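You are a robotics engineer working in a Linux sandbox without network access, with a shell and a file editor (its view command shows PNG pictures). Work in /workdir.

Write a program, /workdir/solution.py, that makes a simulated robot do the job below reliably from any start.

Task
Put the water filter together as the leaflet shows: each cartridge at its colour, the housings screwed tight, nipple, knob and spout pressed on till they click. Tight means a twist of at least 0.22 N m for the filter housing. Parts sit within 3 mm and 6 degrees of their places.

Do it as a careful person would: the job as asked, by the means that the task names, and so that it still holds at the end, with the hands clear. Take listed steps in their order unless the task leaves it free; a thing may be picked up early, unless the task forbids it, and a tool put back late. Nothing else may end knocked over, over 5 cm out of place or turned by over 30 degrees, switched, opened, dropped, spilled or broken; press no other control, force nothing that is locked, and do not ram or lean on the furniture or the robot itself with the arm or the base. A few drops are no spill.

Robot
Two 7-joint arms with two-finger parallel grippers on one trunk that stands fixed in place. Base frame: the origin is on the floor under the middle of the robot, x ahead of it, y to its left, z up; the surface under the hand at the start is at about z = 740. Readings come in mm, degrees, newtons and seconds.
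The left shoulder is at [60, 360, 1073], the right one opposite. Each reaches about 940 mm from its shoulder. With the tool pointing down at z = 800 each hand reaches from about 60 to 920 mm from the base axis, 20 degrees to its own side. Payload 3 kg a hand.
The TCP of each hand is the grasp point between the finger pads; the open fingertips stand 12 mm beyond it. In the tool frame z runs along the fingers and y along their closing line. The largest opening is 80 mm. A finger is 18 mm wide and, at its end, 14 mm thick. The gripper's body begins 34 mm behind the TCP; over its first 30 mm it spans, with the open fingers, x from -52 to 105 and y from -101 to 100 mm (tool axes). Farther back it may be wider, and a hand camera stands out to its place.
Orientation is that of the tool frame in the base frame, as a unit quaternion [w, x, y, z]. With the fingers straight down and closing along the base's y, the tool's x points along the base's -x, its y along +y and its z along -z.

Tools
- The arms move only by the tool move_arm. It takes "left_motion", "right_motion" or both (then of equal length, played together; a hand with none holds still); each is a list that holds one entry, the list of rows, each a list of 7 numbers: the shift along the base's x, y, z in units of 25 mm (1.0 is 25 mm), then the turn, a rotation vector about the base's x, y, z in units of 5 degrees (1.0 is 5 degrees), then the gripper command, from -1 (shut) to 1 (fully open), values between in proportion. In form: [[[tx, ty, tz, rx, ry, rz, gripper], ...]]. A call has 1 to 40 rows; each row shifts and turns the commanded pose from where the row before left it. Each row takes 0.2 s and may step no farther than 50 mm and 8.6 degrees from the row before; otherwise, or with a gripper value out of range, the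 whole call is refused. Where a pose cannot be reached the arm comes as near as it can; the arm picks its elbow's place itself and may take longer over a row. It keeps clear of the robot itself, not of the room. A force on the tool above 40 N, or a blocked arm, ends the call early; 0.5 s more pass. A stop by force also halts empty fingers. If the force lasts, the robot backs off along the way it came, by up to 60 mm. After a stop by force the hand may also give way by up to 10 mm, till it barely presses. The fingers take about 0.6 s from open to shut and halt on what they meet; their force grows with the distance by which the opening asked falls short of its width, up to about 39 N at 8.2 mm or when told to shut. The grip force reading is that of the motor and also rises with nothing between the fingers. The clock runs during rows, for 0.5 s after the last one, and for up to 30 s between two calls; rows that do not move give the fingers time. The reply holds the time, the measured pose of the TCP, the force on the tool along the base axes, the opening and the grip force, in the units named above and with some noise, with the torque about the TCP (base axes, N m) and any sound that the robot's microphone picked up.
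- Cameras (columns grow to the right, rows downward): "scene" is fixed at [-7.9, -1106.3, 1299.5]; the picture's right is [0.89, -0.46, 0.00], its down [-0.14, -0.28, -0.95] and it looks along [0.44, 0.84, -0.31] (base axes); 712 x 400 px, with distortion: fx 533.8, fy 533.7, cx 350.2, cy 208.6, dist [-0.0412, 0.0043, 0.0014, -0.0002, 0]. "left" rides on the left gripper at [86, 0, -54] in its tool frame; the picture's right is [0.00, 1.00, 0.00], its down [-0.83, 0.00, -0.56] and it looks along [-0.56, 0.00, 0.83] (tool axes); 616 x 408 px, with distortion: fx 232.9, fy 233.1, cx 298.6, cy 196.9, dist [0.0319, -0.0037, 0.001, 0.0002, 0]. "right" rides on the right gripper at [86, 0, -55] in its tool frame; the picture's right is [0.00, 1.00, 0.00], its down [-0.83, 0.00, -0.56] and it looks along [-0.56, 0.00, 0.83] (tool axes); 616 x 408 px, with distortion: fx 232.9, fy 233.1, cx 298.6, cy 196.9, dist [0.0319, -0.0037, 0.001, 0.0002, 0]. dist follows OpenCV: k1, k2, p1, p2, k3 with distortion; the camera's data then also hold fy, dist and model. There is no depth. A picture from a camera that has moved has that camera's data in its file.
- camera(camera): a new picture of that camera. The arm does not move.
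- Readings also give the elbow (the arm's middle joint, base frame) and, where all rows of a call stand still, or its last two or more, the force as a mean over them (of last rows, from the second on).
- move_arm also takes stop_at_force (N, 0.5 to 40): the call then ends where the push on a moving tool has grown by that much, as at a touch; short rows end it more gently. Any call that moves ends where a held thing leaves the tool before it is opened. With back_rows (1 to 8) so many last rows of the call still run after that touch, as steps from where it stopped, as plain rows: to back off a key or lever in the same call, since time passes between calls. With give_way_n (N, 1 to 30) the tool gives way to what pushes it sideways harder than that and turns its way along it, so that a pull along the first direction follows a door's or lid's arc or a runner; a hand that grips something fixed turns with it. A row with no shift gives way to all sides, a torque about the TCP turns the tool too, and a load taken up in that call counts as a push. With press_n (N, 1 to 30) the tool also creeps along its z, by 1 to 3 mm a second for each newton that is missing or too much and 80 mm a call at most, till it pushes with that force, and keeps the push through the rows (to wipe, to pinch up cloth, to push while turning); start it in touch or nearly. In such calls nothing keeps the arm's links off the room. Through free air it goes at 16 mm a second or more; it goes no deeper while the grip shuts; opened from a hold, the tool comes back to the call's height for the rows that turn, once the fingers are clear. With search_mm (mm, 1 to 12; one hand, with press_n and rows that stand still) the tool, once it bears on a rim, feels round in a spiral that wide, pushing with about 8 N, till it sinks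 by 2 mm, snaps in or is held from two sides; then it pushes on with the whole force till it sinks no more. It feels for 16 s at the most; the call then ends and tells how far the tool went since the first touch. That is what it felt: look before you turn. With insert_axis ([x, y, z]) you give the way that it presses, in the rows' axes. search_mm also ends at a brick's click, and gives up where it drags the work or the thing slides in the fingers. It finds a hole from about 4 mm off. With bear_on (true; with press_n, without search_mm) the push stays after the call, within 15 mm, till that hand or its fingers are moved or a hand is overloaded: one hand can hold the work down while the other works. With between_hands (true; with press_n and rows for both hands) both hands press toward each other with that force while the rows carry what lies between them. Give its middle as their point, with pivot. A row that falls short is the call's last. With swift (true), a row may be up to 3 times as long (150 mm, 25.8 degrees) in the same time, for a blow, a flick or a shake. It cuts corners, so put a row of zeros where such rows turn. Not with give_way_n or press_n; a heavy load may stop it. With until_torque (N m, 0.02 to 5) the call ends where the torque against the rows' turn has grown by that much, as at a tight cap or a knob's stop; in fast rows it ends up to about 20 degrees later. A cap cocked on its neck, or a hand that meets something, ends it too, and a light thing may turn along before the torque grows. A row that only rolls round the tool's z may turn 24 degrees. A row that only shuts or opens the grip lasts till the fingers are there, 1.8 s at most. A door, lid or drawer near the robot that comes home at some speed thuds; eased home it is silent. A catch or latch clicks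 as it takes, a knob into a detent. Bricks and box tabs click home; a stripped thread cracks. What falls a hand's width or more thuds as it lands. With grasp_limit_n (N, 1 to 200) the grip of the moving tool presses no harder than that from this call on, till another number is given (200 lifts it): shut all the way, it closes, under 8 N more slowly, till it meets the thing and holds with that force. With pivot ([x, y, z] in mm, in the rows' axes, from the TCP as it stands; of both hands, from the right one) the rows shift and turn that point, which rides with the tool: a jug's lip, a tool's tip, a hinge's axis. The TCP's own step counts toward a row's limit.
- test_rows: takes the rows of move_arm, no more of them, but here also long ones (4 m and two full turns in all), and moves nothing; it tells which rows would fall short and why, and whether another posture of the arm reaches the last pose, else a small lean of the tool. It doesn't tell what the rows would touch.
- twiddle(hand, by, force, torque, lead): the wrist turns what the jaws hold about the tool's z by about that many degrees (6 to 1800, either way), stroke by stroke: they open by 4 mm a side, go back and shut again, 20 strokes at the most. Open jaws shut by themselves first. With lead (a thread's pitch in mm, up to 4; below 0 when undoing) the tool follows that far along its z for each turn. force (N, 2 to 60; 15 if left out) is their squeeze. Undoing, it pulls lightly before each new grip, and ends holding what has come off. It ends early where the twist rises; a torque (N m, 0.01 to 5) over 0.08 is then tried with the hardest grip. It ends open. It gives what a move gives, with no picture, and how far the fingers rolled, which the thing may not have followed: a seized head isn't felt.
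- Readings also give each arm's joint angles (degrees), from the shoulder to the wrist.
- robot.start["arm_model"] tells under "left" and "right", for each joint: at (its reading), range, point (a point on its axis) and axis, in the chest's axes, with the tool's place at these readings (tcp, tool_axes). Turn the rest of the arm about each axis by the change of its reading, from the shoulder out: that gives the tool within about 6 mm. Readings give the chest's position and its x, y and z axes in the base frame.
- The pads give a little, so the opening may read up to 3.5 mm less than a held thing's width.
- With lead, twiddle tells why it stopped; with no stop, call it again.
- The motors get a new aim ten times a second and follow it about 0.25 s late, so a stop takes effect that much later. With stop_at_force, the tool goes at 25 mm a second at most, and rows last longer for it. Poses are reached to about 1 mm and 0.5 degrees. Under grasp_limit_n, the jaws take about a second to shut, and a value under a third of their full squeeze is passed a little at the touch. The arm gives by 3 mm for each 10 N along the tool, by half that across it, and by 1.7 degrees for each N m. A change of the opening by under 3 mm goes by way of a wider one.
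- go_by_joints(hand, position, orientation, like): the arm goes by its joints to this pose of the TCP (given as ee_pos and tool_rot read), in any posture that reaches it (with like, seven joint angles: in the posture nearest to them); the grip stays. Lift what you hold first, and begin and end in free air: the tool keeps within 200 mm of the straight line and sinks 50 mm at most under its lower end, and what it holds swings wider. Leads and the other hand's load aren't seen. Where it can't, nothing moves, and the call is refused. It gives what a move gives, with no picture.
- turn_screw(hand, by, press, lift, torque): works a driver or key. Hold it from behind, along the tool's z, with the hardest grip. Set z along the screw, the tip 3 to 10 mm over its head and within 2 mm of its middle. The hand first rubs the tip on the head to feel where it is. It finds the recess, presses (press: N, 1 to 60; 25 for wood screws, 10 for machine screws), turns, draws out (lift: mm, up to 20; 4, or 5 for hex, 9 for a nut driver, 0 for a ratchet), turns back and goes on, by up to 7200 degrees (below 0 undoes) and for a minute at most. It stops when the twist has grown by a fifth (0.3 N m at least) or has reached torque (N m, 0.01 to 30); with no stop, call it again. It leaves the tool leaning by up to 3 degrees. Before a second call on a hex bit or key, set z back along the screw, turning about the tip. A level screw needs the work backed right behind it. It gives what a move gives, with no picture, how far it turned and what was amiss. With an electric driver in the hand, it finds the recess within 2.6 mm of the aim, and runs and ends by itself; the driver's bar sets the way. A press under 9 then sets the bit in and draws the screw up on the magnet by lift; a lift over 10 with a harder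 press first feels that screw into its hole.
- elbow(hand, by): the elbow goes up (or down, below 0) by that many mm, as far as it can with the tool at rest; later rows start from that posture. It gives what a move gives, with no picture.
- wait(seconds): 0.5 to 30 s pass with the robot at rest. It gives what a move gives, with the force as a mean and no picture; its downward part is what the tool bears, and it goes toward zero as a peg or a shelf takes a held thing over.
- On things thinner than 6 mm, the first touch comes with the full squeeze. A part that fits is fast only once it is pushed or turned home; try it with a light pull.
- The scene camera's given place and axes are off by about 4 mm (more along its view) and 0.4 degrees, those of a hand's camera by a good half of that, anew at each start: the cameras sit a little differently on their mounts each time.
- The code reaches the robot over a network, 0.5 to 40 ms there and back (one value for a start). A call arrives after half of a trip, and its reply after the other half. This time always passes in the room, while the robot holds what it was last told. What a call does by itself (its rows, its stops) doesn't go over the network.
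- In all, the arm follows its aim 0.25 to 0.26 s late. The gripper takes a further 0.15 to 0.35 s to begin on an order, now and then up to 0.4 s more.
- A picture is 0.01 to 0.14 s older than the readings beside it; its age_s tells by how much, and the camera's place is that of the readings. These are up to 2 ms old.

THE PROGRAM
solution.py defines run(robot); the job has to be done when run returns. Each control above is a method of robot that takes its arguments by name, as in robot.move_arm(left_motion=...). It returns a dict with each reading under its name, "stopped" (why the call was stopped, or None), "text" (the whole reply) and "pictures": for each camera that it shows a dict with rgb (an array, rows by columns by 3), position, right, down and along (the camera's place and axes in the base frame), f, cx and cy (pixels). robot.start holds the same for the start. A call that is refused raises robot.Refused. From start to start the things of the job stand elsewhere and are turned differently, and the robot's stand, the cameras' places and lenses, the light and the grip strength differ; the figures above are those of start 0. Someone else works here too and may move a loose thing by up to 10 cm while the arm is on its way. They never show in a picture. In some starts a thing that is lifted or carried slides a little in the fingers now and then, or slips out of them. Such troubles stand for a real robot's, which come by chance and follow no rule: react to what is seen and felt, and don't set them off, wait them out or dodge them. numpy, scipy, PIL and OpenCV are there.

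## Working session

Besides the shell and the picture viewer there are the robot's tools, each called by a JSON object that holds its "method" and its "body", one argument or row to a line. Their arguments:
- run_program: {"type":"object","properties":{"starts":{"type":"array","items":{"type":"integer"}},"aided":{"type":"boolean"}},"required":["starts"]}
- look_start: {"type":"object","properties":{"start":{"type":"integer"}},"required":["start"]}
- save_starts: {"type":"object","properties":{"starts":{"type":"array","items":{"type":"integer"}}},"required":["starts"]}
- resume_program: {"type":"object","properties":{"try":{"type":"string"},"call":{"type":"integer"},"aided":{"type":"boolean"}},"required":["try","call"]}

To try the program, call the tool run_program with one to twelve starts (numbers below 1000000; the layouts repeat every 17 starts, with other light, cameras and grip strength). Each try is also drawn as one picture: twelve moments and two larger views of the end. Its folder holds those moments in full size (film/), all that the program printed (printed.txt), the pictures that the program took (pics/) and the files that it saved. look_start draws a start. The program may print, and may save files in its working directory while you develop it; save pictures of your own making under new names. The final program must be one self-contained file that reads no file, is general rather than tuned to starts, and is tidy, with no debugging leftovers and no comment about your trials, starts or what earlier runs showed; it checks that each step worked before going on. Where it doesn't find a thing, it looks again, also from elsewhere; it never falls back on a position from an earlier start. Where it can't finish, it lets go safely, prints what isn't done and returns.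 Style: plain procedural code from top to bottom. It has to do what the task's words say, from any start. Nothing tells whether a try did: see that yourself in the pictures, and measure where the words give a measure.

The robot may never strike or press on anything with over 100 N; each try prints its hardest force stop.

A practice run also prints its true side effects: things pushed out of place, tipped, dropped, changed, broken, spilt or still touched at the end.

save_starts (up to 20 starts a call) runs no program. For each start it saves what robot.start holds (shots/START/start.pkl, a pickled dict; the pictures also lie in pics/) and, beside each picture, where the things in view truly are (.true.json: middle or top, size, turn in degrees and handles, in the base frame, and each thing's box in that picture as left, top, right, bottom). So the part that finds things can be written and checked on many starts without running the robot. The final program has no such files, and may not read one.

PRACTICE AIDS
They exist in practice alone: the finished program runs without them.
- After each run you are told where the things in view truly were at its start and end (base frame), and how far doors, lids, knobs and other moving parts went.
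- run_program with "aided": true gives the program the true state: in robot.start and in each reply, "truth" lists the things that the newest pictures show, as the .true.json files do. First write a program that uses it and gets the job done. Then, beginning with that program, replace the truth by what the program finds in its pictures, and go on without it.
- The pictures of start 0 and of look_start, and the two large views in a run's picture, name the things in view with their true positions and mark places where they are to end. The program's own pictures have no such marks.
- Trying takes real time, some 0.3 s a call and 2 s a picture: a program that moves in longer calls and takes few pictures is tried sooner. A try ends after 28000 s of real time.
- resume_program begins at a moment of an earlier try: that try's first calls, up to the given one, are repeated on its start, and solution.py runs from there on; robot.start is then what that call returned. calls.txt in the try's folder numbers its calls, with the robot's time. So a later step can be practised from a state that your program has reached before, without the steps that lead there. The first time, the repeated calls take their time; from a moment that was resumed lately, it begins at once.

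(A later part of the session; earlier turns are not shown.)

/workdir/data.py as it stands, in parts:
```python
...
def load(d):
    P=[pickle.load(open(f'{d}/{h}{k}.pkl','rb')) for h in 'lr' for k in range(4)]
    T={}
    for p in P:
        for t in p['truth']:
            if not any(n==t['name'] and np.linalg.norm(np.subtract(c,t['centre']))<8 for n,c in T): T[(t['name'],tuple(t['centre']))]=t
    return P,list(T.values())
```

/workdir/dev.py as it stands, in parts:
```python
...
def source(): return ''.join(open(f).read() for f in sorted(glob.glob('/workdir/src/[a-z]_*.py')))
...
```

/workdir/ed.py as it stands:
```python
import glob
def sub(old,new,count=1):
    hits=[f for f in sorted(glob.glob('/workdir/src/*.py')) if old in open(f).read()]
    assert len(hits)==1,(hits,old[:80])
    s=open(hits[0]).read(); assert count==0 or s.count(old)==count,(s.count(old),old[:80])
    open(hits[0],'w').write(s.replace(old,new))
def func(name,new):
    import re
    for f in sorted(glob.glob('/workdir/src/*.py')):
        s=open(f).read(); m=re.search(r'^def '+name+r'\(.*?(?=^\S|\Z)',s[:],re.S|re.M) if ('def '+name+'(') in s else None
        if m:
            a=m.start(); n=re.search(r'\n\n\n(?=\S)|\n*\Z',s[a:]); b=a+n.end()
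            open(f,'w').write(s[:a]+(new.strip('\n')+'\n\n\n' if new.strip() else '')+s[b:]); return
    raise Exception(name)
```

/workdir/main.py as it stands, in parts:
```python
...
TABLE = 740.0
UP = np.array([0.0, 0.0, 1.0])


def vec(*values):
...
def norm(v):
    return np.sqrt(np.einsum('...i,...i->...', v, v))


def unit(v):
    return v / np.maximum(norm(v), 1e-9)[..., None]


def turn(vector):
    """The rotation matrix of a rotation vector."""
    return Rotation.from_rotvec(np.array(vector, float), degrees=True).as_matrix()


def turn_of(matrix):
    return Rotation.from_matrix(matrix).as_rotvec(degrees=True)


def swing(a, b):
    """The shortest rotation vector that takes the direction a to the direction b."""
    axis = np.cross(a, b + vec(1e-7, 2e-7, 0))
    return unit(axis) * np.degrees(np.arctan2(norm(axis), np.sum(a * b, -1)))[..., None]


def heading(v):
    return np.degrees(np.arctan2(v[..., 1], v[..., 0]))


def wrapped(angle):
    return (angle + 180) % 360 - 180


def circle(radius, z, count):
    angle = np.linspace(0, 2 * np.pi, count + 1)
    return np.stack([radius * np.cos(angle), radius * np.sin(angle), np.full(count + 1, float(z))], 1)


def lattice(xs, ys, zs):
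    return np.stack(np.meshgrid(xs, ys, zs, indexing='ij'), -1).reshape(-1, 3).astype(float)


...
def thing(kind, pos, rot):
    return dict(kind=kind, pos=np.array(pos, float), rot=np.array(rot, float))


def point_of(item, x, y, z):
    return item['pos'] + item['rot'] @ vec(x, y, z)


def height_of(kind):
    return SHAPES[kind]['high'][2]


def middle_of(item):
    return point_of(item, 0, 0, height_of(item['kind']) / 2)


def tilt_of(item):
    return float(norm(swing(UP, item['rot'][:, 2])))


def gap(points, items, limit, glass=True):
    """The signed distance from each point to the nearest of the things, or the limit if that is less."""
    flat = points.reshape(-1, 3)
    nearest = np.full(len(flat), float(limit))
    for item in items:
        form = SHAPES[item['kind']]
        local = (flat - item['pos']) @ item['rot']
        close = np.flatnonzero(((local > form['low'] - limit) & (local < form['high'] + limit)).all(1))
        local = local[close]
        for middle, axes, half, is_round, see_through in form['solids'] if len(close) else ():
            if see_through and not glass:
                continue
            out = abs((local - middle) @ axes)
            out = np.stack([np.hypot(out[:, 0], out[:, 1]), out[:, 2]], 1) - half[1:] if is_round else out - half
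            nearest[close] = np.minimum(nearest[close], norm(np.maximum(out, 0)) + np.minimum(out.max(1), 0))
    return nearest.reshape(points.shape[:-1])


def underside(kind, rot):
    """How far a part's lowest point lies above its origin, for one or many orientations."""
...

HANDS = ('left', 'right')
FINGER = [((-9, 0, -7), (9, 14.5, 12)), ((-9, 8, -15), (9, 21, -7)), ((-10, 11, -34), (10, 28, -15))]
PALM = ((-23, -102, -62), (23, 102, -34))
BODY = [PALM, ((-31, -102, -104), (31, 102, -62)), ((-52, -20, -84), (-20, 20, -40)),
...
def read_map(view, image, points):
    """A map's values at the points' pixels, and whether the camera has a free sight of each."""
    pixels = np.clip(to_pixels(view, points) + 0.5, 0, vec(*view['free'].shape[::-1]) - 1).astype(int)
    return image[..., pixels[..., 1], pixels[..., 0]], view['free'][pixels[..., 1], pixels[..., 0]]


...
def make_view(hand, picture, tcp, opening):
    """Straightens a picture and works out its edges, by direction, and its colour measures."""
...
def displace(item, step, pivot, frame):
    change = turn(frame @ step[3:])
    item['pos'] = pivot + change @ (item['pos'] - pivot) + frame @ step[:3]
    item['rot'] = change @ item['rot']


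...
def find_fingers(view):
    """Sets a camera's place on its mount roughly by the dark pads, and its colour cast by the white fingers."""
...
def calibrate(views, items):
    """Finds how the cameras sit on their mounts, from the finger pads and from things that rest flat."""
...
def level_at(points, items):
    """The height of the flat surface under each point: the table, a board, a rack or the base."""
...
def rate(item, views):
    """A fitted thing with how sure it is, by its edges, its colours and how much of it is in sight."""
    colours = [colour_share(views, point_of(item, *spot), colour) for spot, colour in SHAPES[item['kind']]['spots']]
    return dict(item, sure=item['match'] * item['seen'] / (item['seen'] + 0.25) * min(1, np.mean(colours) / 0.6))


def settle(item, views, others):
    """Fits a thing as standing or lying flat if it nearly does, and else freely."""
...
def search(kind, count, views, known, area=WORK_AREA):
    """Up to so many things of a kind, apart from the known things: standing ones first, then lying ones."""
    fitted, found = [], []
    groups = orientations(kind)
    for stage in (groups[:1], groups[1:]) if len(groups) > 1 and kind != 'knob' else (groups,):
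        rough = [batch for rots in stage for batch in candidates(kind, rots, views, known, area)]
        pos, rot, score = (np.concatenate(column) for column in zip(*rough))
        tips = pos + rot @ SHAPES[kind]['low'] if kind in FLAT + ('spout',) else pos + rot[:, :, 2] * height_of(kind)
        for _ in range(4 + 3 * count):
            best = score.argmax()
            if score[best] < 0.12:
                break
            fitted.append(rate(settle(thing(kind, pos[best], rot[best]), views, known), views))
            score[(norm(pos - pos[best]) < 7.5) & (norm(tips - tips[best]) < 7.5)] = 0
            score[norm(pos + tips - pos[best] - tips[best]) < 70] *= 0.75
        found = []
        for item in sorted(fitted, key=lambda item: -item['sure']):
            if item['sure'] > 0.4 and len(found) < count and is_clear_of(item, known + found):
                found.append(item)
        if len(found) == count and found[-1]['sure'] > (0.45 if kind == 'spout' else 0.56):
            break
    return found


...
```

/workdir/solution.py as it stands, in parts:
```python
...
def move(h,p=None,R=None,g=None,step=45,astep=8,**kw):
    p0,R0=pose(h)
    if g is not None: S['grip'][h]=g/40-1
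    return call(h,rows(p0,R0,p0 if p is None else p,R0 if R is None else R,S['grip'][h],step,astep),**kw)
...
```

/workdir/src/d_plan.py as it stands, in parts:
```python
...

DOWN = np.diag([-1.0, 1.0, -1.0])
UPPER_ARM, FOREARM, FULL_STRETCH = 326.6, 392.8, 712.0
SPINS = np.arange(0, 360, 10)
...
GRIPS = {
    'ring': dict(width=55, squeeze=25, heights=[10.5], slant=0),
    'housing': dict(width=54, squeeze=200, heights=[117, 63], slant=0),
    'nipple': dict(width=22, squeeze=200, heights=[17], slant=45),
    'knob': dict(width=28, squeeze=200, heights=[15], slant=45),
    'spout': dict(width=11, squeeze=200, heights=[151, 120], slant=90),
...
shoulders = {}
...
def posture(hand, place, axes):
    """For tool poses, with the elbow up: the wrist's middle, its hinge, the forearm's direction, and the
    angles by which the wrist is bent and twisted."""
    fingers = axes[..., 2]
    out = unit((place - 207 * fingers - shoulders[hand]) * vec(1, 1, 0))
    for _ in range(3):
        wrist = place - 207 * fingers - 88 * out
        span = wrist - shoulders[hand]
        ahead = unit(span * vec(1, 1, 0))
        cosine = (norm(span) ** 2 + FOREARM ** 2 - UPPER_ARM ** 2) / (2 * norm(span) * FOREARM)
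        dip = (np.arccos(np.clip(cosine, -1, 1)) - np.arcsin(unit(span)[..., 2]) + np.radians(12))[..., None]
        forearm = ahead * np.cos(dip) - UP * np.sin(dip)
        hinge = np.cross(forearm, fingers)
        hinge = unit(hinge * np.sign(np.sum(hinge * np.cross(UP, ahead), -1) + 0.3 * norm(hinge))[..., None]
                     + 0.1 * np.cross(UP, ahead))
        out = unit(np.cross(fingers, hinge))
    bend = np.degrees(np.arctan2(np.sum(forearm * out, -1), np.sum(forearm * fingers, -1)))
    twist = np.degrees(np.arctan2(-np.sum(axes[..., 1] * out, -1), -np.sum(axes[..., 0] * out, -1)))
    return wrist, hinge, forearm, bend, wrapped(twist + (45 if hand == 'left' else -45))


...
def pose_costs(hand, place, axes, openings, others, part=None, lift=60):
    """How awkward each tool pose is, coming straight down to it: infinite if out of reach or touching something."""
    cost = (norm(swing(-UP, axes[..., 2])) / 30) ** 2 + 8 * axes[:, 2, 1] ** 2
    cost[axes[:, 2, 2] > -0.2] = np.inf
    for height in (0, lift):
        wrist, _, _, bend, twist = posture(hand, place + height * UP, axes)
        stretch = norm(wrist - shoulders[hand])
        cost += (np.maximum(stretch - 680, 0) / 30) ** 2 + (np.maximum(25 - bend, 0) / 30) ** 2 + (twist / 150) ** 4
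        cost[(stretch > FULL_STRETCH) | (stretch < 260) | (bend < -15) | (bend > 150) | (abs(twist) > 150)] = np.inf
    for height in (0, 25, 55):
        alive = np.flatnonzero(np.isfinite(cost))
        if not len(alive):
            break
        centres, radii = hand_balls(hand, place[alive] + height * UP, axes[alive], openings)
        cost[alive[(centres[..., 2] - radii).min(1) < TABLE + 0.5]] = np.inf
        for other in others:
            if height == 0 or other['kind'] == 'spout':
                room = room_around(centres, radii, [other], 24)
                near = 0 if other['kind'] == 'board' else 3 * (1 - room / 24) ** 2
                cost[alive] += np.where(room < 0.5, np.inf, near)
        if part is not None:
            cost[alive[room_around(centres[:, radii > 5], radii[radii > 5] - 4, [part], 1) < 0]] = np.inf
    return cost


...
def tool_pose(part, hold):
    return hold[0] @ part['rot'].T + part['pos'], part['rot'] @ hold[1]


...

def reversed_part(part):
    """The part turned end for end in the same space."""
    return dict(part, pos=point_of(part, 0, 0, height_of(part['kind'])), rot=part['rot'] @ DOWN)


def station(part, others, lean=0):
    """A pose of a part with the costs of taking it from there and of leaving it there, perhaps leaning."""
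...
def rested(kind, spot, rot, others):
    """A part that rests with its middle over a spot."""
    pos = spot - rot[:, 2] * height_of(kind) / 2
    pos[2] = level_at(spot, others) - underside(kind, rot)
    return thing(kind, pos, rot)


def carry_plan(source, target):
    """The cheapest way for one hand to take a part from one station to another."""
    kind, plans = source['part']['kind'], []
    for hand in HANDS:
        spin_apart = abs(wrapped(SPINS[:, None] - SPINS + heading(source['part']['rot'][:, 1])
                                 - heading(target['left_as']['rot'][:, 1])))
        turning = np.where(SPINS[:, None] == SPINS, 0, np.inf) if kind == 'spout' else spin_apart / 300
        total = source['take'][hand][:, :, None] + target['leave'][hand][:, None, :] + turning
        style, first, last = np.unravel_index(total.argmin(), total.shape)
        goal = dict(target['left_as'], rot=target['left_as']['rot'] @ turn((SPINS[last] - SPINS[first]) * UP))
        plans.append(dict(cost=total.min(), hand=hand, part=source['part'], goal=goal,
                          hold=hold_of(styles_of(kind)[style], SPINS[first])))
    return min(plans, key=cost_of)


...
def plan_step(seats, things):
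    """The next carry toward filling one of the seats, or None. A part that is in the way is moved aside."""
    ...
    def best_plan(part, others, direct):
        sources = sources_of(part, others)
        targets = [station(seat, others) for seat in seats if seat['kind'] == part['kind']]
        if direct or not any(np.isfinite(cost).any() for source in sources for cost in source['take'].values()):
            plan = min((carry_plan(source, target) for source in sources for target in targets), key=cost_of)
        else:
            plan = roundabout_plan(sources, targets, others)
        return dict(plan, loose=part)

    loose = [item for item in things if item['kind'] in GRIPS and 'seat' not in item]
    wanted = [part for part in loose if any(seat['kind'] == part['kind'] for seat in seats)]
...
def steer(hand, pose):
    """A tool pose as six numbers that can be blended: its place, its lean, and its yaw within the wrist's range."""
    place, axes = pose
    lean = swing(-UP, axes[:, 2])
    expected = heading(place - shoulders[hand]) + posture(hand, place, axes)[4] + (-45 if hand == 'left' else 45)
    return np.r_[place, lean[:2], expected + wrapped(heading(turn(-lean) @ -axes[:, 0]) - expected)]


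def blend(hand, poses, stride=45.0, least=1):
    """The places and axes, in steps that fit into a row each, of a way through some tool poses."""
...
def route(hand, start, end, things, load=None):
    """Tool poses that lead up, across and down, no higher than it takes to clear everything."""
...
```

View /workdir/v/x.png

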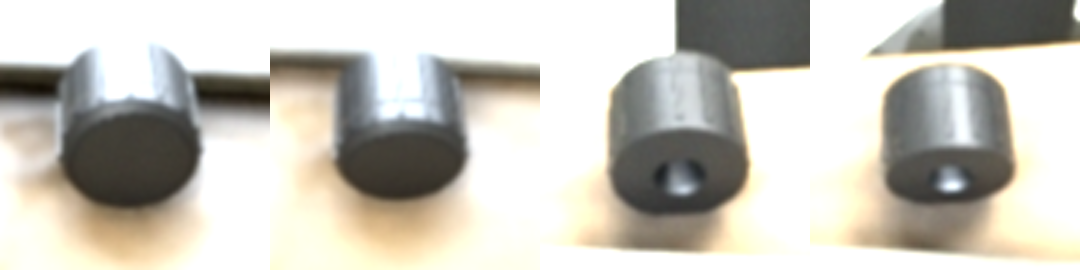

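```bash
cd /workdir; export OMP_NUM_THREADS=1; python3 - <<'E'
from ed import *
sub("heights=[117, 63]","heights=[117, 63, 11]")
sub("""    cost[axes[:, 2, 2] > -0.2] = np.inf
""","""    cost[(axes[:, 2, 2] > -0.2) | (place[:, 1] * SIDES[hand] < -420)] = np.inf
""")
sub("""HANDS = ('left', 'right')
""","""HANDS = ('left', 'right')
SIDES = {'left': 1, 'right': -1}
""")
sub("wrapped(twist + (45 if hand == 'left' else -45))","wrapped(twist + 45 * SIDES[hand])")
sub(" + (-45 if hand == 'left' else 45)"," - 45 * SIDES[hand]")
sub("""            fitted.append(rate(settle(thing(kind, pos[best], rot[best]), views, known), views))
""","""            fitted.append(rate(settle(thing(kind, pos[best], rot[best]), views, known), views))
            if kind == 'housing' and fitted[-1]['sure'] > 0.3:
                fitted.append(rate(settle(reversed_part(fitted[-1]), views, known), views))
""")
func('reversed_part','')
sub('''def gap(points''','''def reversed_part(part):
    """The part turned end for end in the same space."""
    return dict(part, pos=point_of(part, 0, 0, height_of(part['kind'])), rot=part['rot'] @ DOWN)


def gap(points''')
sub("DOWN = np.diag([-1.0, 1.0, -1.0])\n","")
sub("UP = np.array([0.0, 0.0, 1.0])\n","UP = np.array([0.0, 0.0, 1.0])\nDOWN = np.diag([-1.0, 1.0, -1.0])\n")
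sub("""        return dict(plan, loose=part)

    loose =""","""        on_base = level_at(middle_of(part), others) > TABLE + DECK - 1
        return dict(plan, loose=part, cost=plan['cost'] - 15 * on_base)

    loose =""")
sub("""        plans.append(dict(cost=total.min(), hand=hand,""","""        stays = norm((goal['pos'] - source['part']['pos'])[:2]) < 5
        plans.append(dict(cost=total.min() + stays * (-10 if 'seat' in goal else 3), hand=hand,""")
E
printf '\n\n' >> src/d_plan.py
cat > src/e_move.py <<'E'
# ---------------------------------------------------------------- moving

PARKED = {hand: (vec(400, 640 * SIDES[hand], 1120), DOWN) for hand in HANDS}
STILL = np.zeros((1, 6))
readings = {}
openings = {}
things = []
filled = []


class Setback(Exception):
    """Something did not go as planned, so the table has to be looked over again."""


def note(reply):
    readings.clear()
    readings.update(reply)
    return reply.get('stopped')


def pose_of(hand):
    w, x, y, z = readings[hand + '_tool_rot']
    return vec(*readings[hand + '_ee_pos']), Rotation.from_quat([x, y, z, w]).as_matrix()


def above(pose, height):
    return pose[0] + height * UP, pose[1]


def play(robot, motions, **options):
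    """Plays rows of shifts and turns for one hand or both. Gives the reason if they were stopped."""
    count = max(len(rows) for rows in motions.values())
    for first in range(0, count, 40):
        for hand, rows in motions.items():
            rows = np.pad(rows, ((0, count - len(rows)), (0, 0)))[first:first + 40] / vec(25, 25, 25, 5, 5, 5)
            options[hand + '_motion'] = [np.c_[rows, np.full(len(rows), openings[hand] / 40 - 1)].tolist()]
        if note(robot.move_arm(**options)):
            return readings['stopped']
    return None


def go(robot, ways, stride=45):
    """Moves one hand or both through tool poses in free air, with a short halt at each."""
    motions = {}
    for hand, poses in ways.items():
        places, axes = blend(hand, [pose_of(hand)] + [pose for pose in poses for _ in range(2)], stride)
        motions[hand] = np.c_[np.diff(places, axis=0), turn_of(axes[1:] @ axes[:-1].transpose(0, 2, 1))]
    if play(robot, motions):
        raise Setback('a move was stopped: ' + readings['stopped'])
    for hand, poses in ways.items():
        place, axes = pose_of(hand)
        if norm(place - poses[-1][0]) > 15 or norm(turn_of(axes @ poses[-1][1].T)) > 5:
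            raise Setback(f'the {hand} hand fell short of its aim')


def travel(robot, hand, pose, load=None):
    go(robot, {hand: route(hand, pose_of(hand), pose, things, load)})


def park(robot, hand):
    if norm(pose_of(hand)[0] - PARKED[hand][0]) > 20:
        travel(robot, hand, PARKED[hand])


def align(robot, hand, pose, point):
    """Goes to a tool pose close by, and nudges the hand till a point that rides with it is in its place."""
    tip = (point - pose[0]) @ pose[1]
    go(robot, {hand: [pose]}, 12)
    for _ in range(5):
        place, axes = pose_of(hand)
        miss = point - place - axes @ tip
        if norm(miss[:2]) < 0.45 or play(robot, {hand: [np.r_[0.6 * miss, 0, 0, 0]]}):
            break


def feel(robot, hand, rise, step, force):
    """Goes straight up or down in steps till the hand meets a force, and tells whether it did."""
    count = int(abs(rise) / step) + 1
    return play(robot, {hand: [np.r_[rise / count * UP, 0, 0, 0]] * count}, stop_at_force=force)


def set_fingers(robot, hand, opening, squeeze=200):
    openings[hand] = min(opening, 80)
    play(robot, {hand: STILL}, grasp_limit_n=squeeze)


def look(robot, hand):
    picture = robot.camera(camera=hand)['pictures'][hand]
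    return make_view(hand, picture, readings[hand + '_ee_pos'], readings[hand + '_opening'])


# ---------------------------------------------------------------- knowing where things are
# A seat is a kind of part with its place on the base. The steps are those of the leaflet.

STEPS = [[('ring', x, y, DECK) for x, y in BOSSES],
         [(kind, x, y, DECK + 14) for kind, (x, y) in zip(CARTRIDGES, BOSSES)],
         [('housing', x, y, DECK + 5) for x, y in BOSSES]] + [[(kind, x, y, DECK)] for kind, (x, y, _) in PINS.items()]
COUNTS = {'base': 1, 'leaflet': 1, 'board': 2, 'ring': 3, 'housing': 3, **dict.fromkeys(CARTRIDGES[::-1], 1),
          'nipple': 1, 'spout': 1, 'knob': 1}
VIEWPOINTS = [(470, 155, 1170, 24), (640, 155, 1140, 14), (640, -155, 1140, 14), (470, -155, 1170, 24)]
VIEW_SHIFTS = [(0, 315, 0), (-40, 420, -30), (25, 250, -30), (-90, 500, 0)]


def of_kind(kind):
    return [item for item in things if item['kind'] == kind]


def forget(item):
    things[:] = [other for other in things if other is not item]


def open_seats():
    """The seats that are still empty in the first step that isn't finished."""
    left = [[seat for seat in step if seat not in filled] for step in STEPS]
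    return next((step for step in left if step), [])


def seated(seat):
    base = of_kind('base')[0]
    return dict(thing(seat[0], point_of(base, *seat[1:]), base['rot']), seat=seat)


def fit_on_seat(seat, views, rise=0):
    """Fits a part that is on its seat's axis, for its height and its tilt."""
    part = seated(seat)
    others = [other for other in things if other.get('seat') != seat]
    part = thing(part['kind'], part['pos'] + rise * UP, part['rot'])
    return rate(fit(part, views, others, (0.3, 0.3, 4, 1, 1, 4), (5, 3, 2), part['pos']), views)


def seems_gone(item, views):
    """Whether the place of a thing is in plain sight, and the thing is not there."""
    if any(norm((other['pos'] - item['pos'])[:2]) < 5 for other in of_kind('housing') if other is not item):
        return False
    item = fit(item, views, things, (3, 3, 1, 1, 1, 3), (6, 3, 2))
    return item['seen'] > 0.6 and item['match'] < 0.25


def take_views(robot, shift):
    views = []
    for x, y, z, lean in VIEWPOINTS:
        axes = turn((0, lean, 0)) @ DOWN
        place = vec(x, y, z) - axes @ CAMERA_PLACE
        go(robot, {hand: [(place + vec(*shift) * vec(1, SIDES[hand], 1), axes)] for hand in HANDS})
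        views += [look(robot, hand) for hand in HANDS]
    if not cameras['left']['cast']:
        for view in views[:2]:
            find_fingers(view)
        calibrate(views, [])
    return views


def find_kind(kind, views):
    """Adds the things of a kind that are not known yet. A part that has left its seat counts as loose again."""
    doubted = [item for item in of_kind(kind) if 'seat' in item and seems_gone(item, views)]
    middles = [point_of(item, 80, -36, 0)[:2] for item in of_kind('socket') if kind == 'spout']
    for area in [(middle - 25, middle + 25) for middle in middles] + [WORK_AREA]:
        wanted = COUNTS[kind] - len(of_kind(kind)) + len(doubted)
        found = search(kind, wanted, views, things, area) if wanted else []
        for seat in open_seats() if wanted and of_kind('base') else ():
            if seat[0] == kind:
                part = max((fit_on_seat(seat, views, rise) for rise in (0, 6)), key=lambda item: item['sure'])
                if part['sure'] > 0.5:
                    found = [part] + [item for item in found if norm(middle_of(item) - middle_of(part)) > 25]
        for item in found[:wanted]:
            things.append(item)
            if kind == 'base':
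                things.extend(seated(seat) for seat in filled)
            if kind == 'board':
                fixtures = [fit(dict(item, kind=name), views, things, (1, 1, 0.1, 0.01, 0.01, 0.3), (2, 2))
                            for name in FIXTURES]
                things.append(max(fixtures, key=lambda fixture: fixture['match']))
    for item in doubted:
        if len(of_kind(kind)) > COUNTS[kind]:
            filled.remove(item['seat'])
            forget(item)


def survey(robot, turn_number):
    """Looks the table over with both hands, and again from other places while something is missing."""
    for hand in HANDS:
        park(robot, hand)
        openings[hand] = 80
    things.clear()
    for k in range(3):
        views = take_views(robot, VIEW_SHIFTS[(turn_number + k) % len(VIEW_SHIFTS)])
        for kind in COUNTS:
            find_kind(kind, views)
        if turn_number + k == 0:
            calibrate(views, [item for item in things if tilt_of(item) < 1
                              and item['kind'] in ('base', 'board', 'ring', 'housing', 'nipple', 'knob')])
        if all(len(of_kind(kind)) == count for kind, count in COUNTS.items()):
            break
    if not of_kind('base'):
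        raise Setback('the filter base was not found')


def follow_base(view, others):
    """Fits the base anew in a close view, and moves the seated parts with it."""
    base = of_kind('base')[0]
    fitted = fit(base, [view], things + others, RESTING, (8, 5, 3, 2))
    if fitted['match'] < 0.35:
        raise Setback('the base is no longer where it was')
    base.update(fitted)
    for item in things:
        if 'seat' in item:
            item.update(seated(item['seat']))


def look_closely(robot, hand, part):
    """Fits a loose part anew from close by."""
    view = look(robot, hand)
    fitted = rate(fit(part, [view], things, RESTING, (10, 6, 4, 2.5, 2)), [view])
    if fitted['sure'] < 0.3 or norm(middle_of(fitted) - middle_of(part)) > 9:
        raise Setback(f"the {part['kind']} is no longer where it was")
    return fitted, view


def find_bore(robot, knob):
    """Looks at an end of the knob to tell its plain top from its bored underside."""
    poses = [(middle_of(knob) + height * UP, turn(yaw * UP) @ DOWN) for height in (60, 90, 140) for yaw in SPINS]
    places, axes = (np.array(column) for column in zip(*poses))
    facing = abs(unit(places + axes @ CAMERA_PLACE - middle_of(knob)) @ knob['rot'][:, 2])
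    costs = {hand: pose_costs(hand, places, axes, (80,), things, lift=0) + places[:, 2] / 30 - 30 * np.minimum(facing, 0.75)
             for hand in HANDS}
    hand = min(HANDS, key=lambda hand: costs[hand].min())
    if not np.isfinite(costs[hand].min()):
        raise Setback('the knob is out of reach')
    take_turn(robot, hand)
    travel(robot, hand, poses[costs[hand].argmin()])
    fitted, view = look_closely(robot, hand, knob)
    if (view['eye'] - fitted['pos']) @ fitted['rot'][:, 2] < 0:
        fitted = reversed_part(fitted)
    face = np.vstack([circle(radius, height_of('knob'), 12) for radius in (1.5, 3, 4.5, 7)])
    light = read_map(view, view['measures']['light'], face @ fitted['rot'].T + fitted['pos'])[0]
    uneven = np.std(light - face @ np.linalg.lstsq(face, light, rcond=None)[0])
    knob.update(reversed_part(fitted) if uneven > 0.07 else fitted, bore_found=True)


def take_turn(robot, hand):
    """Parks the other hand, and has this one open wide on its next move."""
    park(robot, HANDS[1 - HANDS.index(hand)])
    openings[hand] = 80


E
cat > src/f_job.py <<'E'
# ---------------------------------------------------------------- handling a part

# How far above its seat a part meets what it goes over.
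MOUTHS = {'ring': 14, 'housing': 9, **dict.fromkeys(CARTRIDGES, 16), **dict.fromkeys(PINS, 14)}
IN_FINGERS = (1, 0.3, 3, 0.7, 3, 3)


def is_held(plan):
    hand = plan['hand']
    return openings[hand] == 0 and abs(readings[hand + '_opening'] - GRIPS[plan['part']['kind']]['width']) < 7


def check_held(plan):
    if not is_held(plan):
        raise Setback(f"the {plan['part']['kind']} is not in the fingers")


def held_part(plan):
    place, axes = pose_of(plan['hand'])
    rot = axes @ plan['hold'][1].T
    return thing(plan['part']['kind'], place - rot @ plan['hold'][0], rot)


def height_over(plan, goal):
    return held_part(plan)['pos'][2] - goal['pos'][2]


def load_of(plan):
    """Points on the held part, in the tool frame."""
    points = [middle + circle(half[0], z, 8) @ axes.T for middle, axes, half, _, _ in SHAPES[plan['part']['kind']]['solids']
              for z in np.linspace(-half[2], half[2], 1 + int(half[2] / 8))]
    return (np.vstack(points) - plan['hold'][0]) @ plan['hold'][1]


def grip(robot, plan):
    """Goes to a loose part, makes sure that it and its neighbours are still there, and grips it."""
    hand, loose, kind = plan['hand'], plan['loose'], plan['loose']['kind']
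    take_turn(robot, hand)
    travel(robot, hand, above(tool_pose(plan['part'], plan['hold']), 60))
    fitted, view = look_closely(robot, hand, loose)
    for item in things:
        if item['kind'] in GRIPS and plan['wary'] and norm(item['pos'] - loose['pos']) < 250 and seems_gone(item, [view]):
            raise Setback(f"the {item['kind']} is no longer where it was")
    change = fitted['rot'] @ loose['rot'].T
    plan['part'] = thing(kind, fitted['pos'] + change @ (plan['part']['pos'] - loose['pos']), change @ plan['part']['rot'])
    pose = tool_pose(plan['part'], plan['hold'])
    openings[hand] = GRIPS[kind]['width'] + 16
    go(robot, {hand: [above(pose, 50)]})
    if feel(robot, hand, -45, 5, 6):
        raise Setback(f'the hand touched something on its way to the {kind}')
    align(robot, hand, pose, pose[0])
    set_fingers(robot, hand, 0, GRIPS[kind]['squeeze'])
    check_held(plan)
    forget(loose)


def release(robot, plan):
    hand = plan['hand']
    set_fingers(robot, hand, GRIPS[plan['part']['kind']]['width'] + 16)
    go(robot, {hand: [above(pose_of(hand), 55)]}, 14)


def check_grip(robot, plan):
    """Looks how the part lies in the fingers, where it may have slid or swung."""
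    check_held(plan)
    view, (place, axes) = look(robot, plan['hand']), pose_of(plan['hand'])
    guesses = []
    for x, z, angle in lattice((0, -5, 5), (0, -5, 5, 10), (0, -7, 7, -14, 14)):
        part = held_part(plan)
        displace(part, vec(x, 0, z, 0, angle, 0), place, axes)
        part = fit(part, [view], things, IN_FINGERS, (7, 4, 2), place, axes)
        guesses.append((part['match'] - 0.04 * norm(vec(x, z, angle)) ** 0.4, part))
    part = max(guesses, key=lambda guess: guess[0])[1]
    if part['match'] < 0.25:
        raise Setback(f"the {part['kind']} lies askew in the fingers")
    plan['hold'] = (place - part['pos']) @ part['rot'], part['rot'].T @ axes
    return view


def set_down(robot, plan, goal):
    """Puts the held part down on a free spot."""
    hand, kind = plan['hand'], goal['kind']
    travel(robot, hand, above(tool_pose(goal, plan['hold']), 40), load_of(plan))
    if goal is plan['goal']:
        check_grip(robot, plan)
    align(robot, hand, above(tool_pose(goal, plan['hold']), 33), goal['pos'] + 33 * UP)
    if not feel(robot, hand, -25, 3, 4):
        feel(robot, hand, -16, 1, 3)
    release(robot, plan)
    axis = goal['rot'][:, 2]
    rest = swing(axis, UP if axis[2] > 0.7 else unit(axis * vec(1, 1, 0)))
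    things.append(rested(kind, middle_of(goal), turn(rest) @ goal['rot'], things))


def aim(robot, plan, height):
    """Looks at the base and the held part together, and brings the part to a height right over its seat."""
    goal, base = plan['goal'], of_kind('base')[0]
    spin = base['rot'].T @ goal['rot']
    view = check_grip(robot, plan)
    follow_base(view, [held_part(plan)])
    goal.update(seated(goal['seat']), rot=base['rot'] @ spin)
    align(robot, plan['hand'], above(tool_pose(goal, plan['hold']), height), goal['pos'] + height * UP)


def press(robot, plan, force, reach):
    play(robot, {plan['hand']: np.repeat(STILL, 4, 0)}, press_n=force, search_mm=reach, insert_axis=[0, 0, -1])
    check_held(plan)


def lower_onto_seat(robot, plan):
    """Lowers the held part over its boss, spigot or pin, feeling round for it if it lands on top."""
    hand, goal, kind = plan['hand'], plan['goal'], plan['goal']['kind']
    mouth, over = MOUTHS[kind], height_of(CARTRIDGES[0]) * (kind == 'housing')
    travel(robot, hand, above(tool_pose(goal, plan['hold']), mouth + over + 22), load_of(plan))
    if over:
        aim(robot, plan, mouth + over + 8)
        if feel(robot, hand, -20, 2, 4) or feel(robot, hand, mouth + 15 - height_over(plan, goal), 5, 5):
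            raise Setback('the housing did not go over the cartridge')
    for _ in range(3):
        aim(robot, plan, mouth + 4)
        feel(robot, hand, -mouth - 10, 1, 3)
        check_held(plan)
        if height_over(plan, goal) > mouth - (1 if over else 6):
            press(robot, plan, 8, 4)
        if height_over(plan, goal) < mouth - (0 if over else 6):
            return
        go(robot, {hand: [above(pose_of(hand), 18)]}, 6)
    raise Setback(f'the {kind} did not go onto its seat')


def is_fast(robot, plan):
    """Tries the held part with a light pull."""
    return bool(feel(robot, plan['hand'], 5, 0.4, 3.5)) and is_held(plan)


def click_home(robot, plan):
    for force in (12, 20, 28):
        press(robot, plan, force, 2)
        if is_fast(robot, plan):
            return
    raise Setback(f"the {plan['goal']['kind']} did not click home")


def screw_tight(robot, plan):
    """Lets the housing settle on its thread, screws it down, and takes it off again if it jams high up."""
    hand, goal = plan['hand'], plan['goal']
    set_fingers(robot, hand, 70)
    upright = turn(heading(-pose_of(hand)[1][:, 0]) * UP) @ DOWN
    cap = point_of(goal, 0, 0, GRIPS['housing']['heights'][0] + 7)
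    align(robot, hand, (cap, upright), cap)
    stopped = note(robot.twiddle(hand=hand, by=1080, force=30, torque=0.33, lead=3))
    if not stopped or 'torque' not in stopped:
        raise Setback('the housing did not tighten')


def carry(robot, plan):
    """Takes a part to its seat and fastens it there, or to the spot from which it is to be gripped anew."""
    hand, goal, kind = plan['hand'], plan['goal'], plan['goal']['kind']
    grip(robot, plan)
    if not (norm((goal['pos'] - plan['part']['pos'])[:2]) < 5 and is_fast(robot, plan)):
        if feel(robot, hand, 32, 4, 10):
            raise Setback(f'the {kind} did not come up')
        if 'seat' not in goal:
            set_down(robot, plan, goal)
            return
        lower_onto_seat(robot, plan)
    if kind == 'housing':
        screw_tight(robot, plan)
    if kind in PINS:
        click_home(robot, plan)
    release(robot, plan)
    view = look(robot, hand)
    follow_base(view, [goal])
    part = fit_on_seat(goal['seat'], [view])
    if part['match'] < 0.3 or norm(part['pos'] - seated(goal['seat'])['pos']) > 3 or tilt_of(part) > 5:
        raise Setback(f'the {kind} does not look right on its seat')
    filled.append(goal['seat'])
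    things.append(seated(goal['seat']))


def back_out(robot, plan):
    """After a setback, puts a part that is still in the hand back where it was, and lifts the hand clear."""
    hand = plan['hand']
    try:
        if is_held(plan) and not is_fast(robot, plan):
            set_down(robot, plan, plan['part'])
    except (Setback, robot.Refused) as trouble:
        print('Could not put the part back:', trouble)
        if is_held(plan):
            feel(robot, hand, TABLE + 12 - pose_of(hand)[0][2], 3, 4)
    if openings[hand] == 0:
        set_fingers(robot, hand, readings[hand + '_opening'] + 16)
    feel(robot, hand, 50, 5, 15)


# ---------------------------------------------------------------- the job

def begin(robot):
    note(robot.start)
    things.clear()
    filled.clear()
    for hand in HANDS:
        shoulders[hand] = vec(*readings['chest position']) + vec(60, 360 * SIDES[hand], 0)
        cameras[hand].update(place=CAMERA_PLACE, axes=CAMERA_AXES, cast={})
        openings[hand] = 80


def run(robot):
    begin(robot)
    setbacks, in_a_row, surveyed = 0, 0, False
    for _ in range(70):
        plan = None
        try:
            if not surveyed:
                survey(robot, setbacks)
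            surveyed, seats = True, open_seats()
            if not seats:
                break
            for knob in of_kind('knob'):
                if seats[0][0] == 'knob' and 'bore_found' not in knob:
                    find_bore(robot, knob)
            plan = plan_step([seated(seat) for seat in seats], things)
            if plan is None:
                raise Setback(f'no {seats[0][0]} was found that can be brought to its seat')
            plan['wary'] = in_a_row % 2 == 0
            carry(robot, plan)
            in_a_row, surveyed = 0, bool(open_seats())
        except (Setback, robot.Refused) as trouble:
            print('Looking again:', trouble)
            setbacks, in_a_row, surveyed = setbacks + 1, in_a_row + 1, False
            if plan:
                back_out(robot, plan)
            if in_a_row == 6:
                break
    for hand in HANDS:
        try:
            park(robot, hand)
        except (Setback, robot.Refused) as trouble:
            print('Could not park:', trouble)
    missing = [seat[0] for step in STEPS for seat in step if seat not in filled]
    print('Not done: ' + ', '.join(missing) if missing else 'The water filter is put together.')
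E
cat > dbg.py <<'E'


# ======== development wrapper
import pickle as _pk, time as _time, traceback as _tb
_L = open('log.txt', 'w', buffering=1)
_D = dict(n=0, pic=0, truth=None, t0=_time.time())
_KIND = {'filter base':'base','sealing ring':'ring','filter housing':'housing','hose nipple':'nipple','flow knob':'knob','swivel spout':'spout','parts board':'board'}
def _log(*a): print(*a, file=_L)
def _f(v, n=1): return '[' + ' '.join(f'{x:.{n}f}' for x in v) + ']'
def _true(item):
    T = [t for t in _D['truth'] or [] if _KIND.get(t['name'], t['name']) == item['kind']]
    if not T: return ''
    c = point_of(item, 0, -28 * (item['kind'] == 'spout'), height_of(item['kind']) / 2)
    t = min(T, key=lambda t: norm(c - t['centre']))
    return f" err{_f(c - t['centre'])} truetilt{t['tilt']} yaw{t['yaw']}"
def _it(i): return f"{i['kind'][:7]} {_f(i['pos'])} t{tilt_of(i):.1f} m{i.get('match',0):.2f} s{i.get('seen',0):.1f} sure{i.get('sure',0):.2f}" + _true(i)
class _Robot:
    def __init__(s, r): s.r = r; s.start = r.start; s.Refused = r.Refused
    def __getattr__(s, name):
        def call(**kw):
            rep = getattr(s.r, name)(**kw); _D['n'] += 1
            if name == 'camera':
                h = kw['camera']; _D['pic'] += 1; _D['truth'] = rep.get('truth')
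                p = dict(rep['pictures'][h], truth=rep.get('truth'), hand=h, read={k: v for k, v in readings.items() if k not in ('pictures', 'truth')},
                         things=things, cameras=cameras, plan=_D.get('plan'), filled=filled)
                p['rgb'] = cv2.imencode('.png', np.asarray(p['rgb']))[1]
                _pk.dump(p, open(f"p{_D['pic']:03d}.pkl", 'wb')); _log(f"  #{_D['n']} pic {_D['pic']} {h}")
                return rep
            h = kw.get('hand') or ('left' if 'left_motion' in kw else 'right')
            o = {k: v for k, v in kw.items() if 'motion' not in k and k not in ('hand', 'insert_axis')}
            ex = ' | '.join(l.split('; the commanded')[0].replace('the force on the tool changed by as much as was asked', 'touch') for l in rep['text'].split('\n') if not l.startswith(('left_', 'right_', 'time', 'chest', 'left joints', 'right joints', 'stops so far')))
            _log(f"    #{_D['n']} t{rep.get('time',0):.0f} {h[0]} {name if name != 'move_arm' else len(kw[h + '_motion'][0])} {' '.join(f'{k[:5]}={v}' for k, v in o.items())} p{_f(rep[h+'_ee_pos'])} F{_f(rep[h+'_wrist_force'],0)} o{rep[h+'_opening']} j{_f(rep[h+'_joint angles'],0)} {ex}" if h + '_ee_pos' in rep else f"    #{_D['n']} {name} {rep['text']}")
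            return rep
        return call
def _wrap(name, after=None, before=None):
    old = globals()[name]
    def new(*a, **k):
        if before: before(*a, **k)
        r = old(*a, **k)
        if after: after(r, *a, **k)
        return r
    globals()[name] = new
def _st(h, pose):
    s = steer(h, pose); return f"{_f(s[:3],0)} lean{np.hypot(*s[3:5]):.0f} yaw{s[5]:.0f}"
def _carry(robot, p):
    _D['plan'] = p; _D['hold'] = p['hold']
    _pk.dump(dict(things=things, filled=filled, cameras=cameras, openings=openings), open(f"state{_D['n']}.pkl", 'wb'))
    _log(f"CARRY #{_D['n']} real{_time.time()-_D['t0']:.0f} {p['part']['kind']} {p['hand']} c{p['cost']:.1f} h{p['hold'][0][2]:.0f} {_st(p['hand'], tool_pose(p['part'], p['hold']))} -> {_st(p['hand'], tool_pose(p['goal'], p['hold']))} {p['goal'].get('seat','')}")
def _grip(r, robot, p):
    h0, h1 = _D['hold'], p['hold']
    _log(f" inhand shift{_f((h0[0]-h1[0]) @ h0[1])} turn{_f(turn_of(h1[1].T @ h0[1]))} m{_D['best']:.2f}" + _true(held_part(p)))
def _fit(r, *a, **k): _D['fit'] = r; _D['best'] = max(_D.get('best', 0), r['match'])
_wrap('fit', _fit)
_wrap('carry', before=_carry)
_wrap('check_grip', _grip, lambda *a: _D.update(best=0))
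_wrap('follow_base', lambda r, *a: _log(' base', _it(of_kind('base')[0]), f"h{heading(of_kind('base')[0]['rot'][:,0]):.1f}"))
_wrap('look_closely', lambda r, robot, hand, part: _log(' close', _it(r[0]), 'moved', _f(middle_of(r[0]) - middle_of(part))))
_wrap('fit_on_seat', lambda r, seat, *a: _log(' onseat', _it(r), 'off', _f(r['pos'] - seated(seat)['pos'])))
_wrap('survey', lambda r, *a: _log('SURVEY', len(filled), ' | '.join(f"{i['kind'][:3]} {_f(i['pos'],0)} t{tilt_of(i):.0f} {i.get('sure',0):.2f}" for i in things if 'seat' not in i and i['kind'] not in FIXTURES)))
_print = print
def print(*a, **k):
    _print(*a, **k)
    if not k: _print('PRINT', *a, '| last fit', _it(_D['fit']) if 'fit' in _D else '', file=_L)
_run = run
def _resume(r, robot):
    if _STATE:
        s = _pk.loads(_STATE); things.extend(s['things']); filled.extend(s['filled']); cameras.update(s['cameras']); openings.update(s['openings'])
_wrap('begin', _resume)
_count = [0]
def _limit(*a):
    _count[0] += 1
    if _count[0] > _MAXSURVEY: raise SystemError('too many surveys')
_wrap('survey', before=_limit)
def run(robot):
    try: _run(_Robot(robot))
    except Exception: _log(_tb.format_exc()); _print(_tb.format_exc()[-600:])
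E
cat > build.py <<'E'
import sys,glob
src=''.join(open(f).read() for f in sorted(glob.glob('/workdir/src/[a-z]_*.py')))
if sys.argv[1]=='final': open('/workdir/solution.py','w').write(src)
else:
    st=open(sys.argv[2],'rb').read() if len(sys.argv)>2 else None
    open('/workdir/solution.py','w').write(src+open('/workdir/dbg.py').read()+f'_MAXSURVEY = {sys.argv[1]}\n_STATE = {st!r}\n')
E
python3 build.py 3; mkdir -p /tmp/x; cd /tmp/x; python3 -c "
import sys; sys.path.insert(0,'/workdir'); import solution"; python3 -m pyflakes /workdir/solution.py 2>&1 | head; cd /workdir; python3 - <<'E'
import pickle
s=pickle.load(open('shots/3/start.pkl','rb')); print(s.keys()); print(s['chest position'], s['arm_model']['left'].keys() if isinstance(s['arm_model']['left'],dict) else '')
E
df -h /workdir | tail -1
```

```text
python3.13: No module named pyflakes
dict_keys(['stopped', 'text', 'time', 'left_ee_pos', 'left_tool_rot', 'left_wrist_force', 'left_moment', 'left_opening', 'left_grip_force', 'left_joint angles', 'left_elbow', 'right_ee_pos', 'right_tool_rot', 'right_wrist_force', 'right_moment', 'right_opening', 'right_grip_force', 'right_joint angles', 'right_elbow', 'chest position', 'chest axes', 'pictures', 'arm_model'])
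[-0.0, -0.0, 1073.0] dict_keys(['at', 'range', 'point', 'axis', 'slides', 'tcp', 'tool_axes'])
/dev/vda        252G  2.0G   80G   3% /
```

{"method": "run_program", "body": {
  "starts": [6,10],
  "aided": true
}}

```text
start 6: the program ran to its end; ended at 877 s after 374 calls; force stops 2, the hardest at 40 N; side effects: none; picture: runs/014_start6/film.png
truly, at the start (base frame, mm): filter base middle [663.0, 82.0, 771.0], turned 80.0 degrees; sealing ring middle [527.0, 539.0, 758.0], turned -95.0 degrees; sediment cartridge middle [488.0, 160.0, 792.0], turned 168.0 degrees; sealing ring middle [519.0, 451.0, 758.0], turned -95.0 degrees; carbon cartridge middle [684.0, 554.0, 800.0], turned -136.0 degrees; sealing ring middle [512.0, 364.0, 758.0], turned -95.0 degrees; ceramic cartridge middle [614.0, 446.0, 800.0], turned 23.0 degrees; filter housing middle [693.0, -127.0, 811.0], turned -90.0 degrees; filter housing middle [682.0, -248.0, 811.0], turned 1.0 degrees; filter housing middle [530.0, -401.0, 803.0], turned 41.0 degrees; hose nipple middle [478.0, -87.0, 770.0], turned 116.0 degrees; flow knob middle [465.0, -256.0, 759.0], turned 116.0 degrees; swivel spout middle [543.0, -295.0, 838.0], turned -90.0 degrees; parts board middle [608.0, -215.0, 757.0], turned -90.0 degrees; parts board middle [604.0, 444.0, 753.0], turned -95.0 degrees; leaflet middle [892.0, 130.0, 873.0], turned -92.0 degrees
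truly, at the end (base frame, mm): filter base middle [661.0, 82.0, 771.0], turned 80.0 degrees; sealing ring middle [619.0, 1.0, 774.0], turned -95.0 degrees; sediment cartridge middle [621.0, 1.0, 838.0], turned 170.0 degrees; sealing ring middle [652.0, 172.0, 774.0], turned -119.0 degrees; carbon cartridge middle [636.0, 86.0, 838.0], turned -141.0 degrees; sealing ring middle [636.0, 87.0, 774.0], turned -96.0 degrees; ceramic cartridge middle [652.0, 171.0, 838.0], turned 21.0 degrees; filter housing middle [651.0, 172.0, 840.0], turned -101.0 degrees; filter housing middle [636.0, 86.0, 840.0], turned -2.0 degrees; filter housing middle [620.0, 1.0, 840.0], turned 30.0 degrees; hose nipple middle [686.0, -30.0, 794.0], turned 117.0 degrees; flow knob middle [713.0, 118.0, 783.0], turned -3.0 degrees; swivel spout middle [543.0, -295.0, 839.0], turned -89.0 degrees; parts board middle [608.0, -215.0, 757.0], turned -90.0 degrees
Looking again: the sediment cartridge does not look right on its seat
Looking again: the sediment cartridge is no longer where it was
Looking again: the base is no longer where it was
Traceback (most recent call last):
  File "solution.py", line 1528, in run
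    try: _run(_Robot(robot))
         ~~~~^^^^^^^^^^^^^^^
  File "solution.py", line 1427, in run
    survey(robot, setbacks)
    ~~~~~~^^^^^^^^^^^^^^^^^
  File "solution.py", line 1491, in new
    if before: before(*a, **k)
               ~~~~~~^^^^^^^^^
  File "solution.py", line 1525, in _limit
    if _count[0] > _MAXSURVEY: raise SystemError('too many surveys')
                               ^^^^^^^^^^^^^^^^^^^^^^^^^^^^^^^^^^^^^
SystemError: too many surveys

start 10: the program ran to its end; ended at 847 s after 400 calls; force stops 0; side effects: none; picture: runs/014_start10/film.png
truly, at the start (base frame, mm): filter base middle [653.0, 2.0, 771.0], turned -168.0 degrees; sealing ring middle [600.0, 447.0, 758.0], turned -94.0 degrees; sediment cartridge middle [757.0, 239.0, 800.0], turned 14.0 degrees; sealing ring middle [595.0, 359.0, 758.0], turned -94.0 degrees; carbon cartridge middle [682.0, 435.0, 800.0], turned 119.0 degrees; sealing ring middle [589.0, 271.0, 758.0], turned -94.0 degrees; ceramic cartridge middle [750.0, 409.0, 800.0], turned 93.0 degrees; filter housing middle [794.0, -207.0, 811.0], turned 127.0 degrees; filter housing middle [811.0, -305.0, 811.0], turned -89.0 degrees; filter housing middle [803.0, -448.0, 811.0], turned -131.0 degrees; hose nipple middle [699.0, -288.0, 770.0], turned -43.0 degrees; flow knob middle [579.0, -317.0, 759.0], turned -167.0 degrees; swivel spout middle [626.0, -426.0, 838.0], turned -86.0 degrees; parts board middle [679.0, 353.0, 753.0], turned -94.0 degrees; parts board middle [685.0, -342.0, 757.0], turned -86.0 degrees
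truly, at the end (base frame, mm): filter base middle [651.0, 1.0, 771.0], turned -168.0 degrees; sealing ring middle [740.0, -6.0, 774.0], turned -87.0 degrees; sediment cartridge middle [741.0, -6.0, 838.0], turned 18.0 degrees; sealing ring middle [571.0, -42.0, 774.0], turned -95.0 degrees; carbon cartridge middle [656.0, -24.0, 838.0], turned 132.0 degrees; sealing ring middle [656.0, -25.0, 774.0], turned -116.0 degrees; ceramic cartridge middle [571.0, -42.0, 838.0], turned 96.0 degrees; filter housing middle [571.0, -42.0, 840.0], turned 115.0 degrees; filter housing middle [656.0, -24.0, 840.0], turned -100.0 degrees; filter housing middle [741.0, -6.0, 840.0], turned -133.0 degrees; hose nipple middle [744.0, 66.0, 794.0], turned -14.0 degrees; flow knob middle [598.0, 35.0, 783.0], turned 137.0 degrees; swivel spout middle [529.0, 49.0, 863.0], turned -166.0 degrees; parts board middle [685.0, -342.0, 757.0], turned -86.0 degrees; parts board middle [679.0, 353.0, 753.0], turned -94.0 degrees
Looking again: the spout does not look right on its seat
Looking again: the filter base was not found
Looking again: the filter base was not found
Traceback (most recent call last):
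  File "solution.py", line 1528, in run
    try: _run(_Robot(robot))
         ~~~~^^^^^^^^^^^^^^^
  File "solution.py", line 1427, in run
    survey(robot, setbacks)
    ~~~~~~^^^^^^^^^^^^^^^^^
  File "solution.py", line 1491, in new
    if before: before(*a, **k)
               ~~~~~~^^^^^^^^^
  File "solution.py", line 1525, in _limit
    if _count[0] > _MAXSURVEY: raise SystemError('too many surveys')
                               ^^^^^^^^^^^^^^^^^^^^^^^^^^^^^^^^^^^^^
SystemError: too many surveys
```

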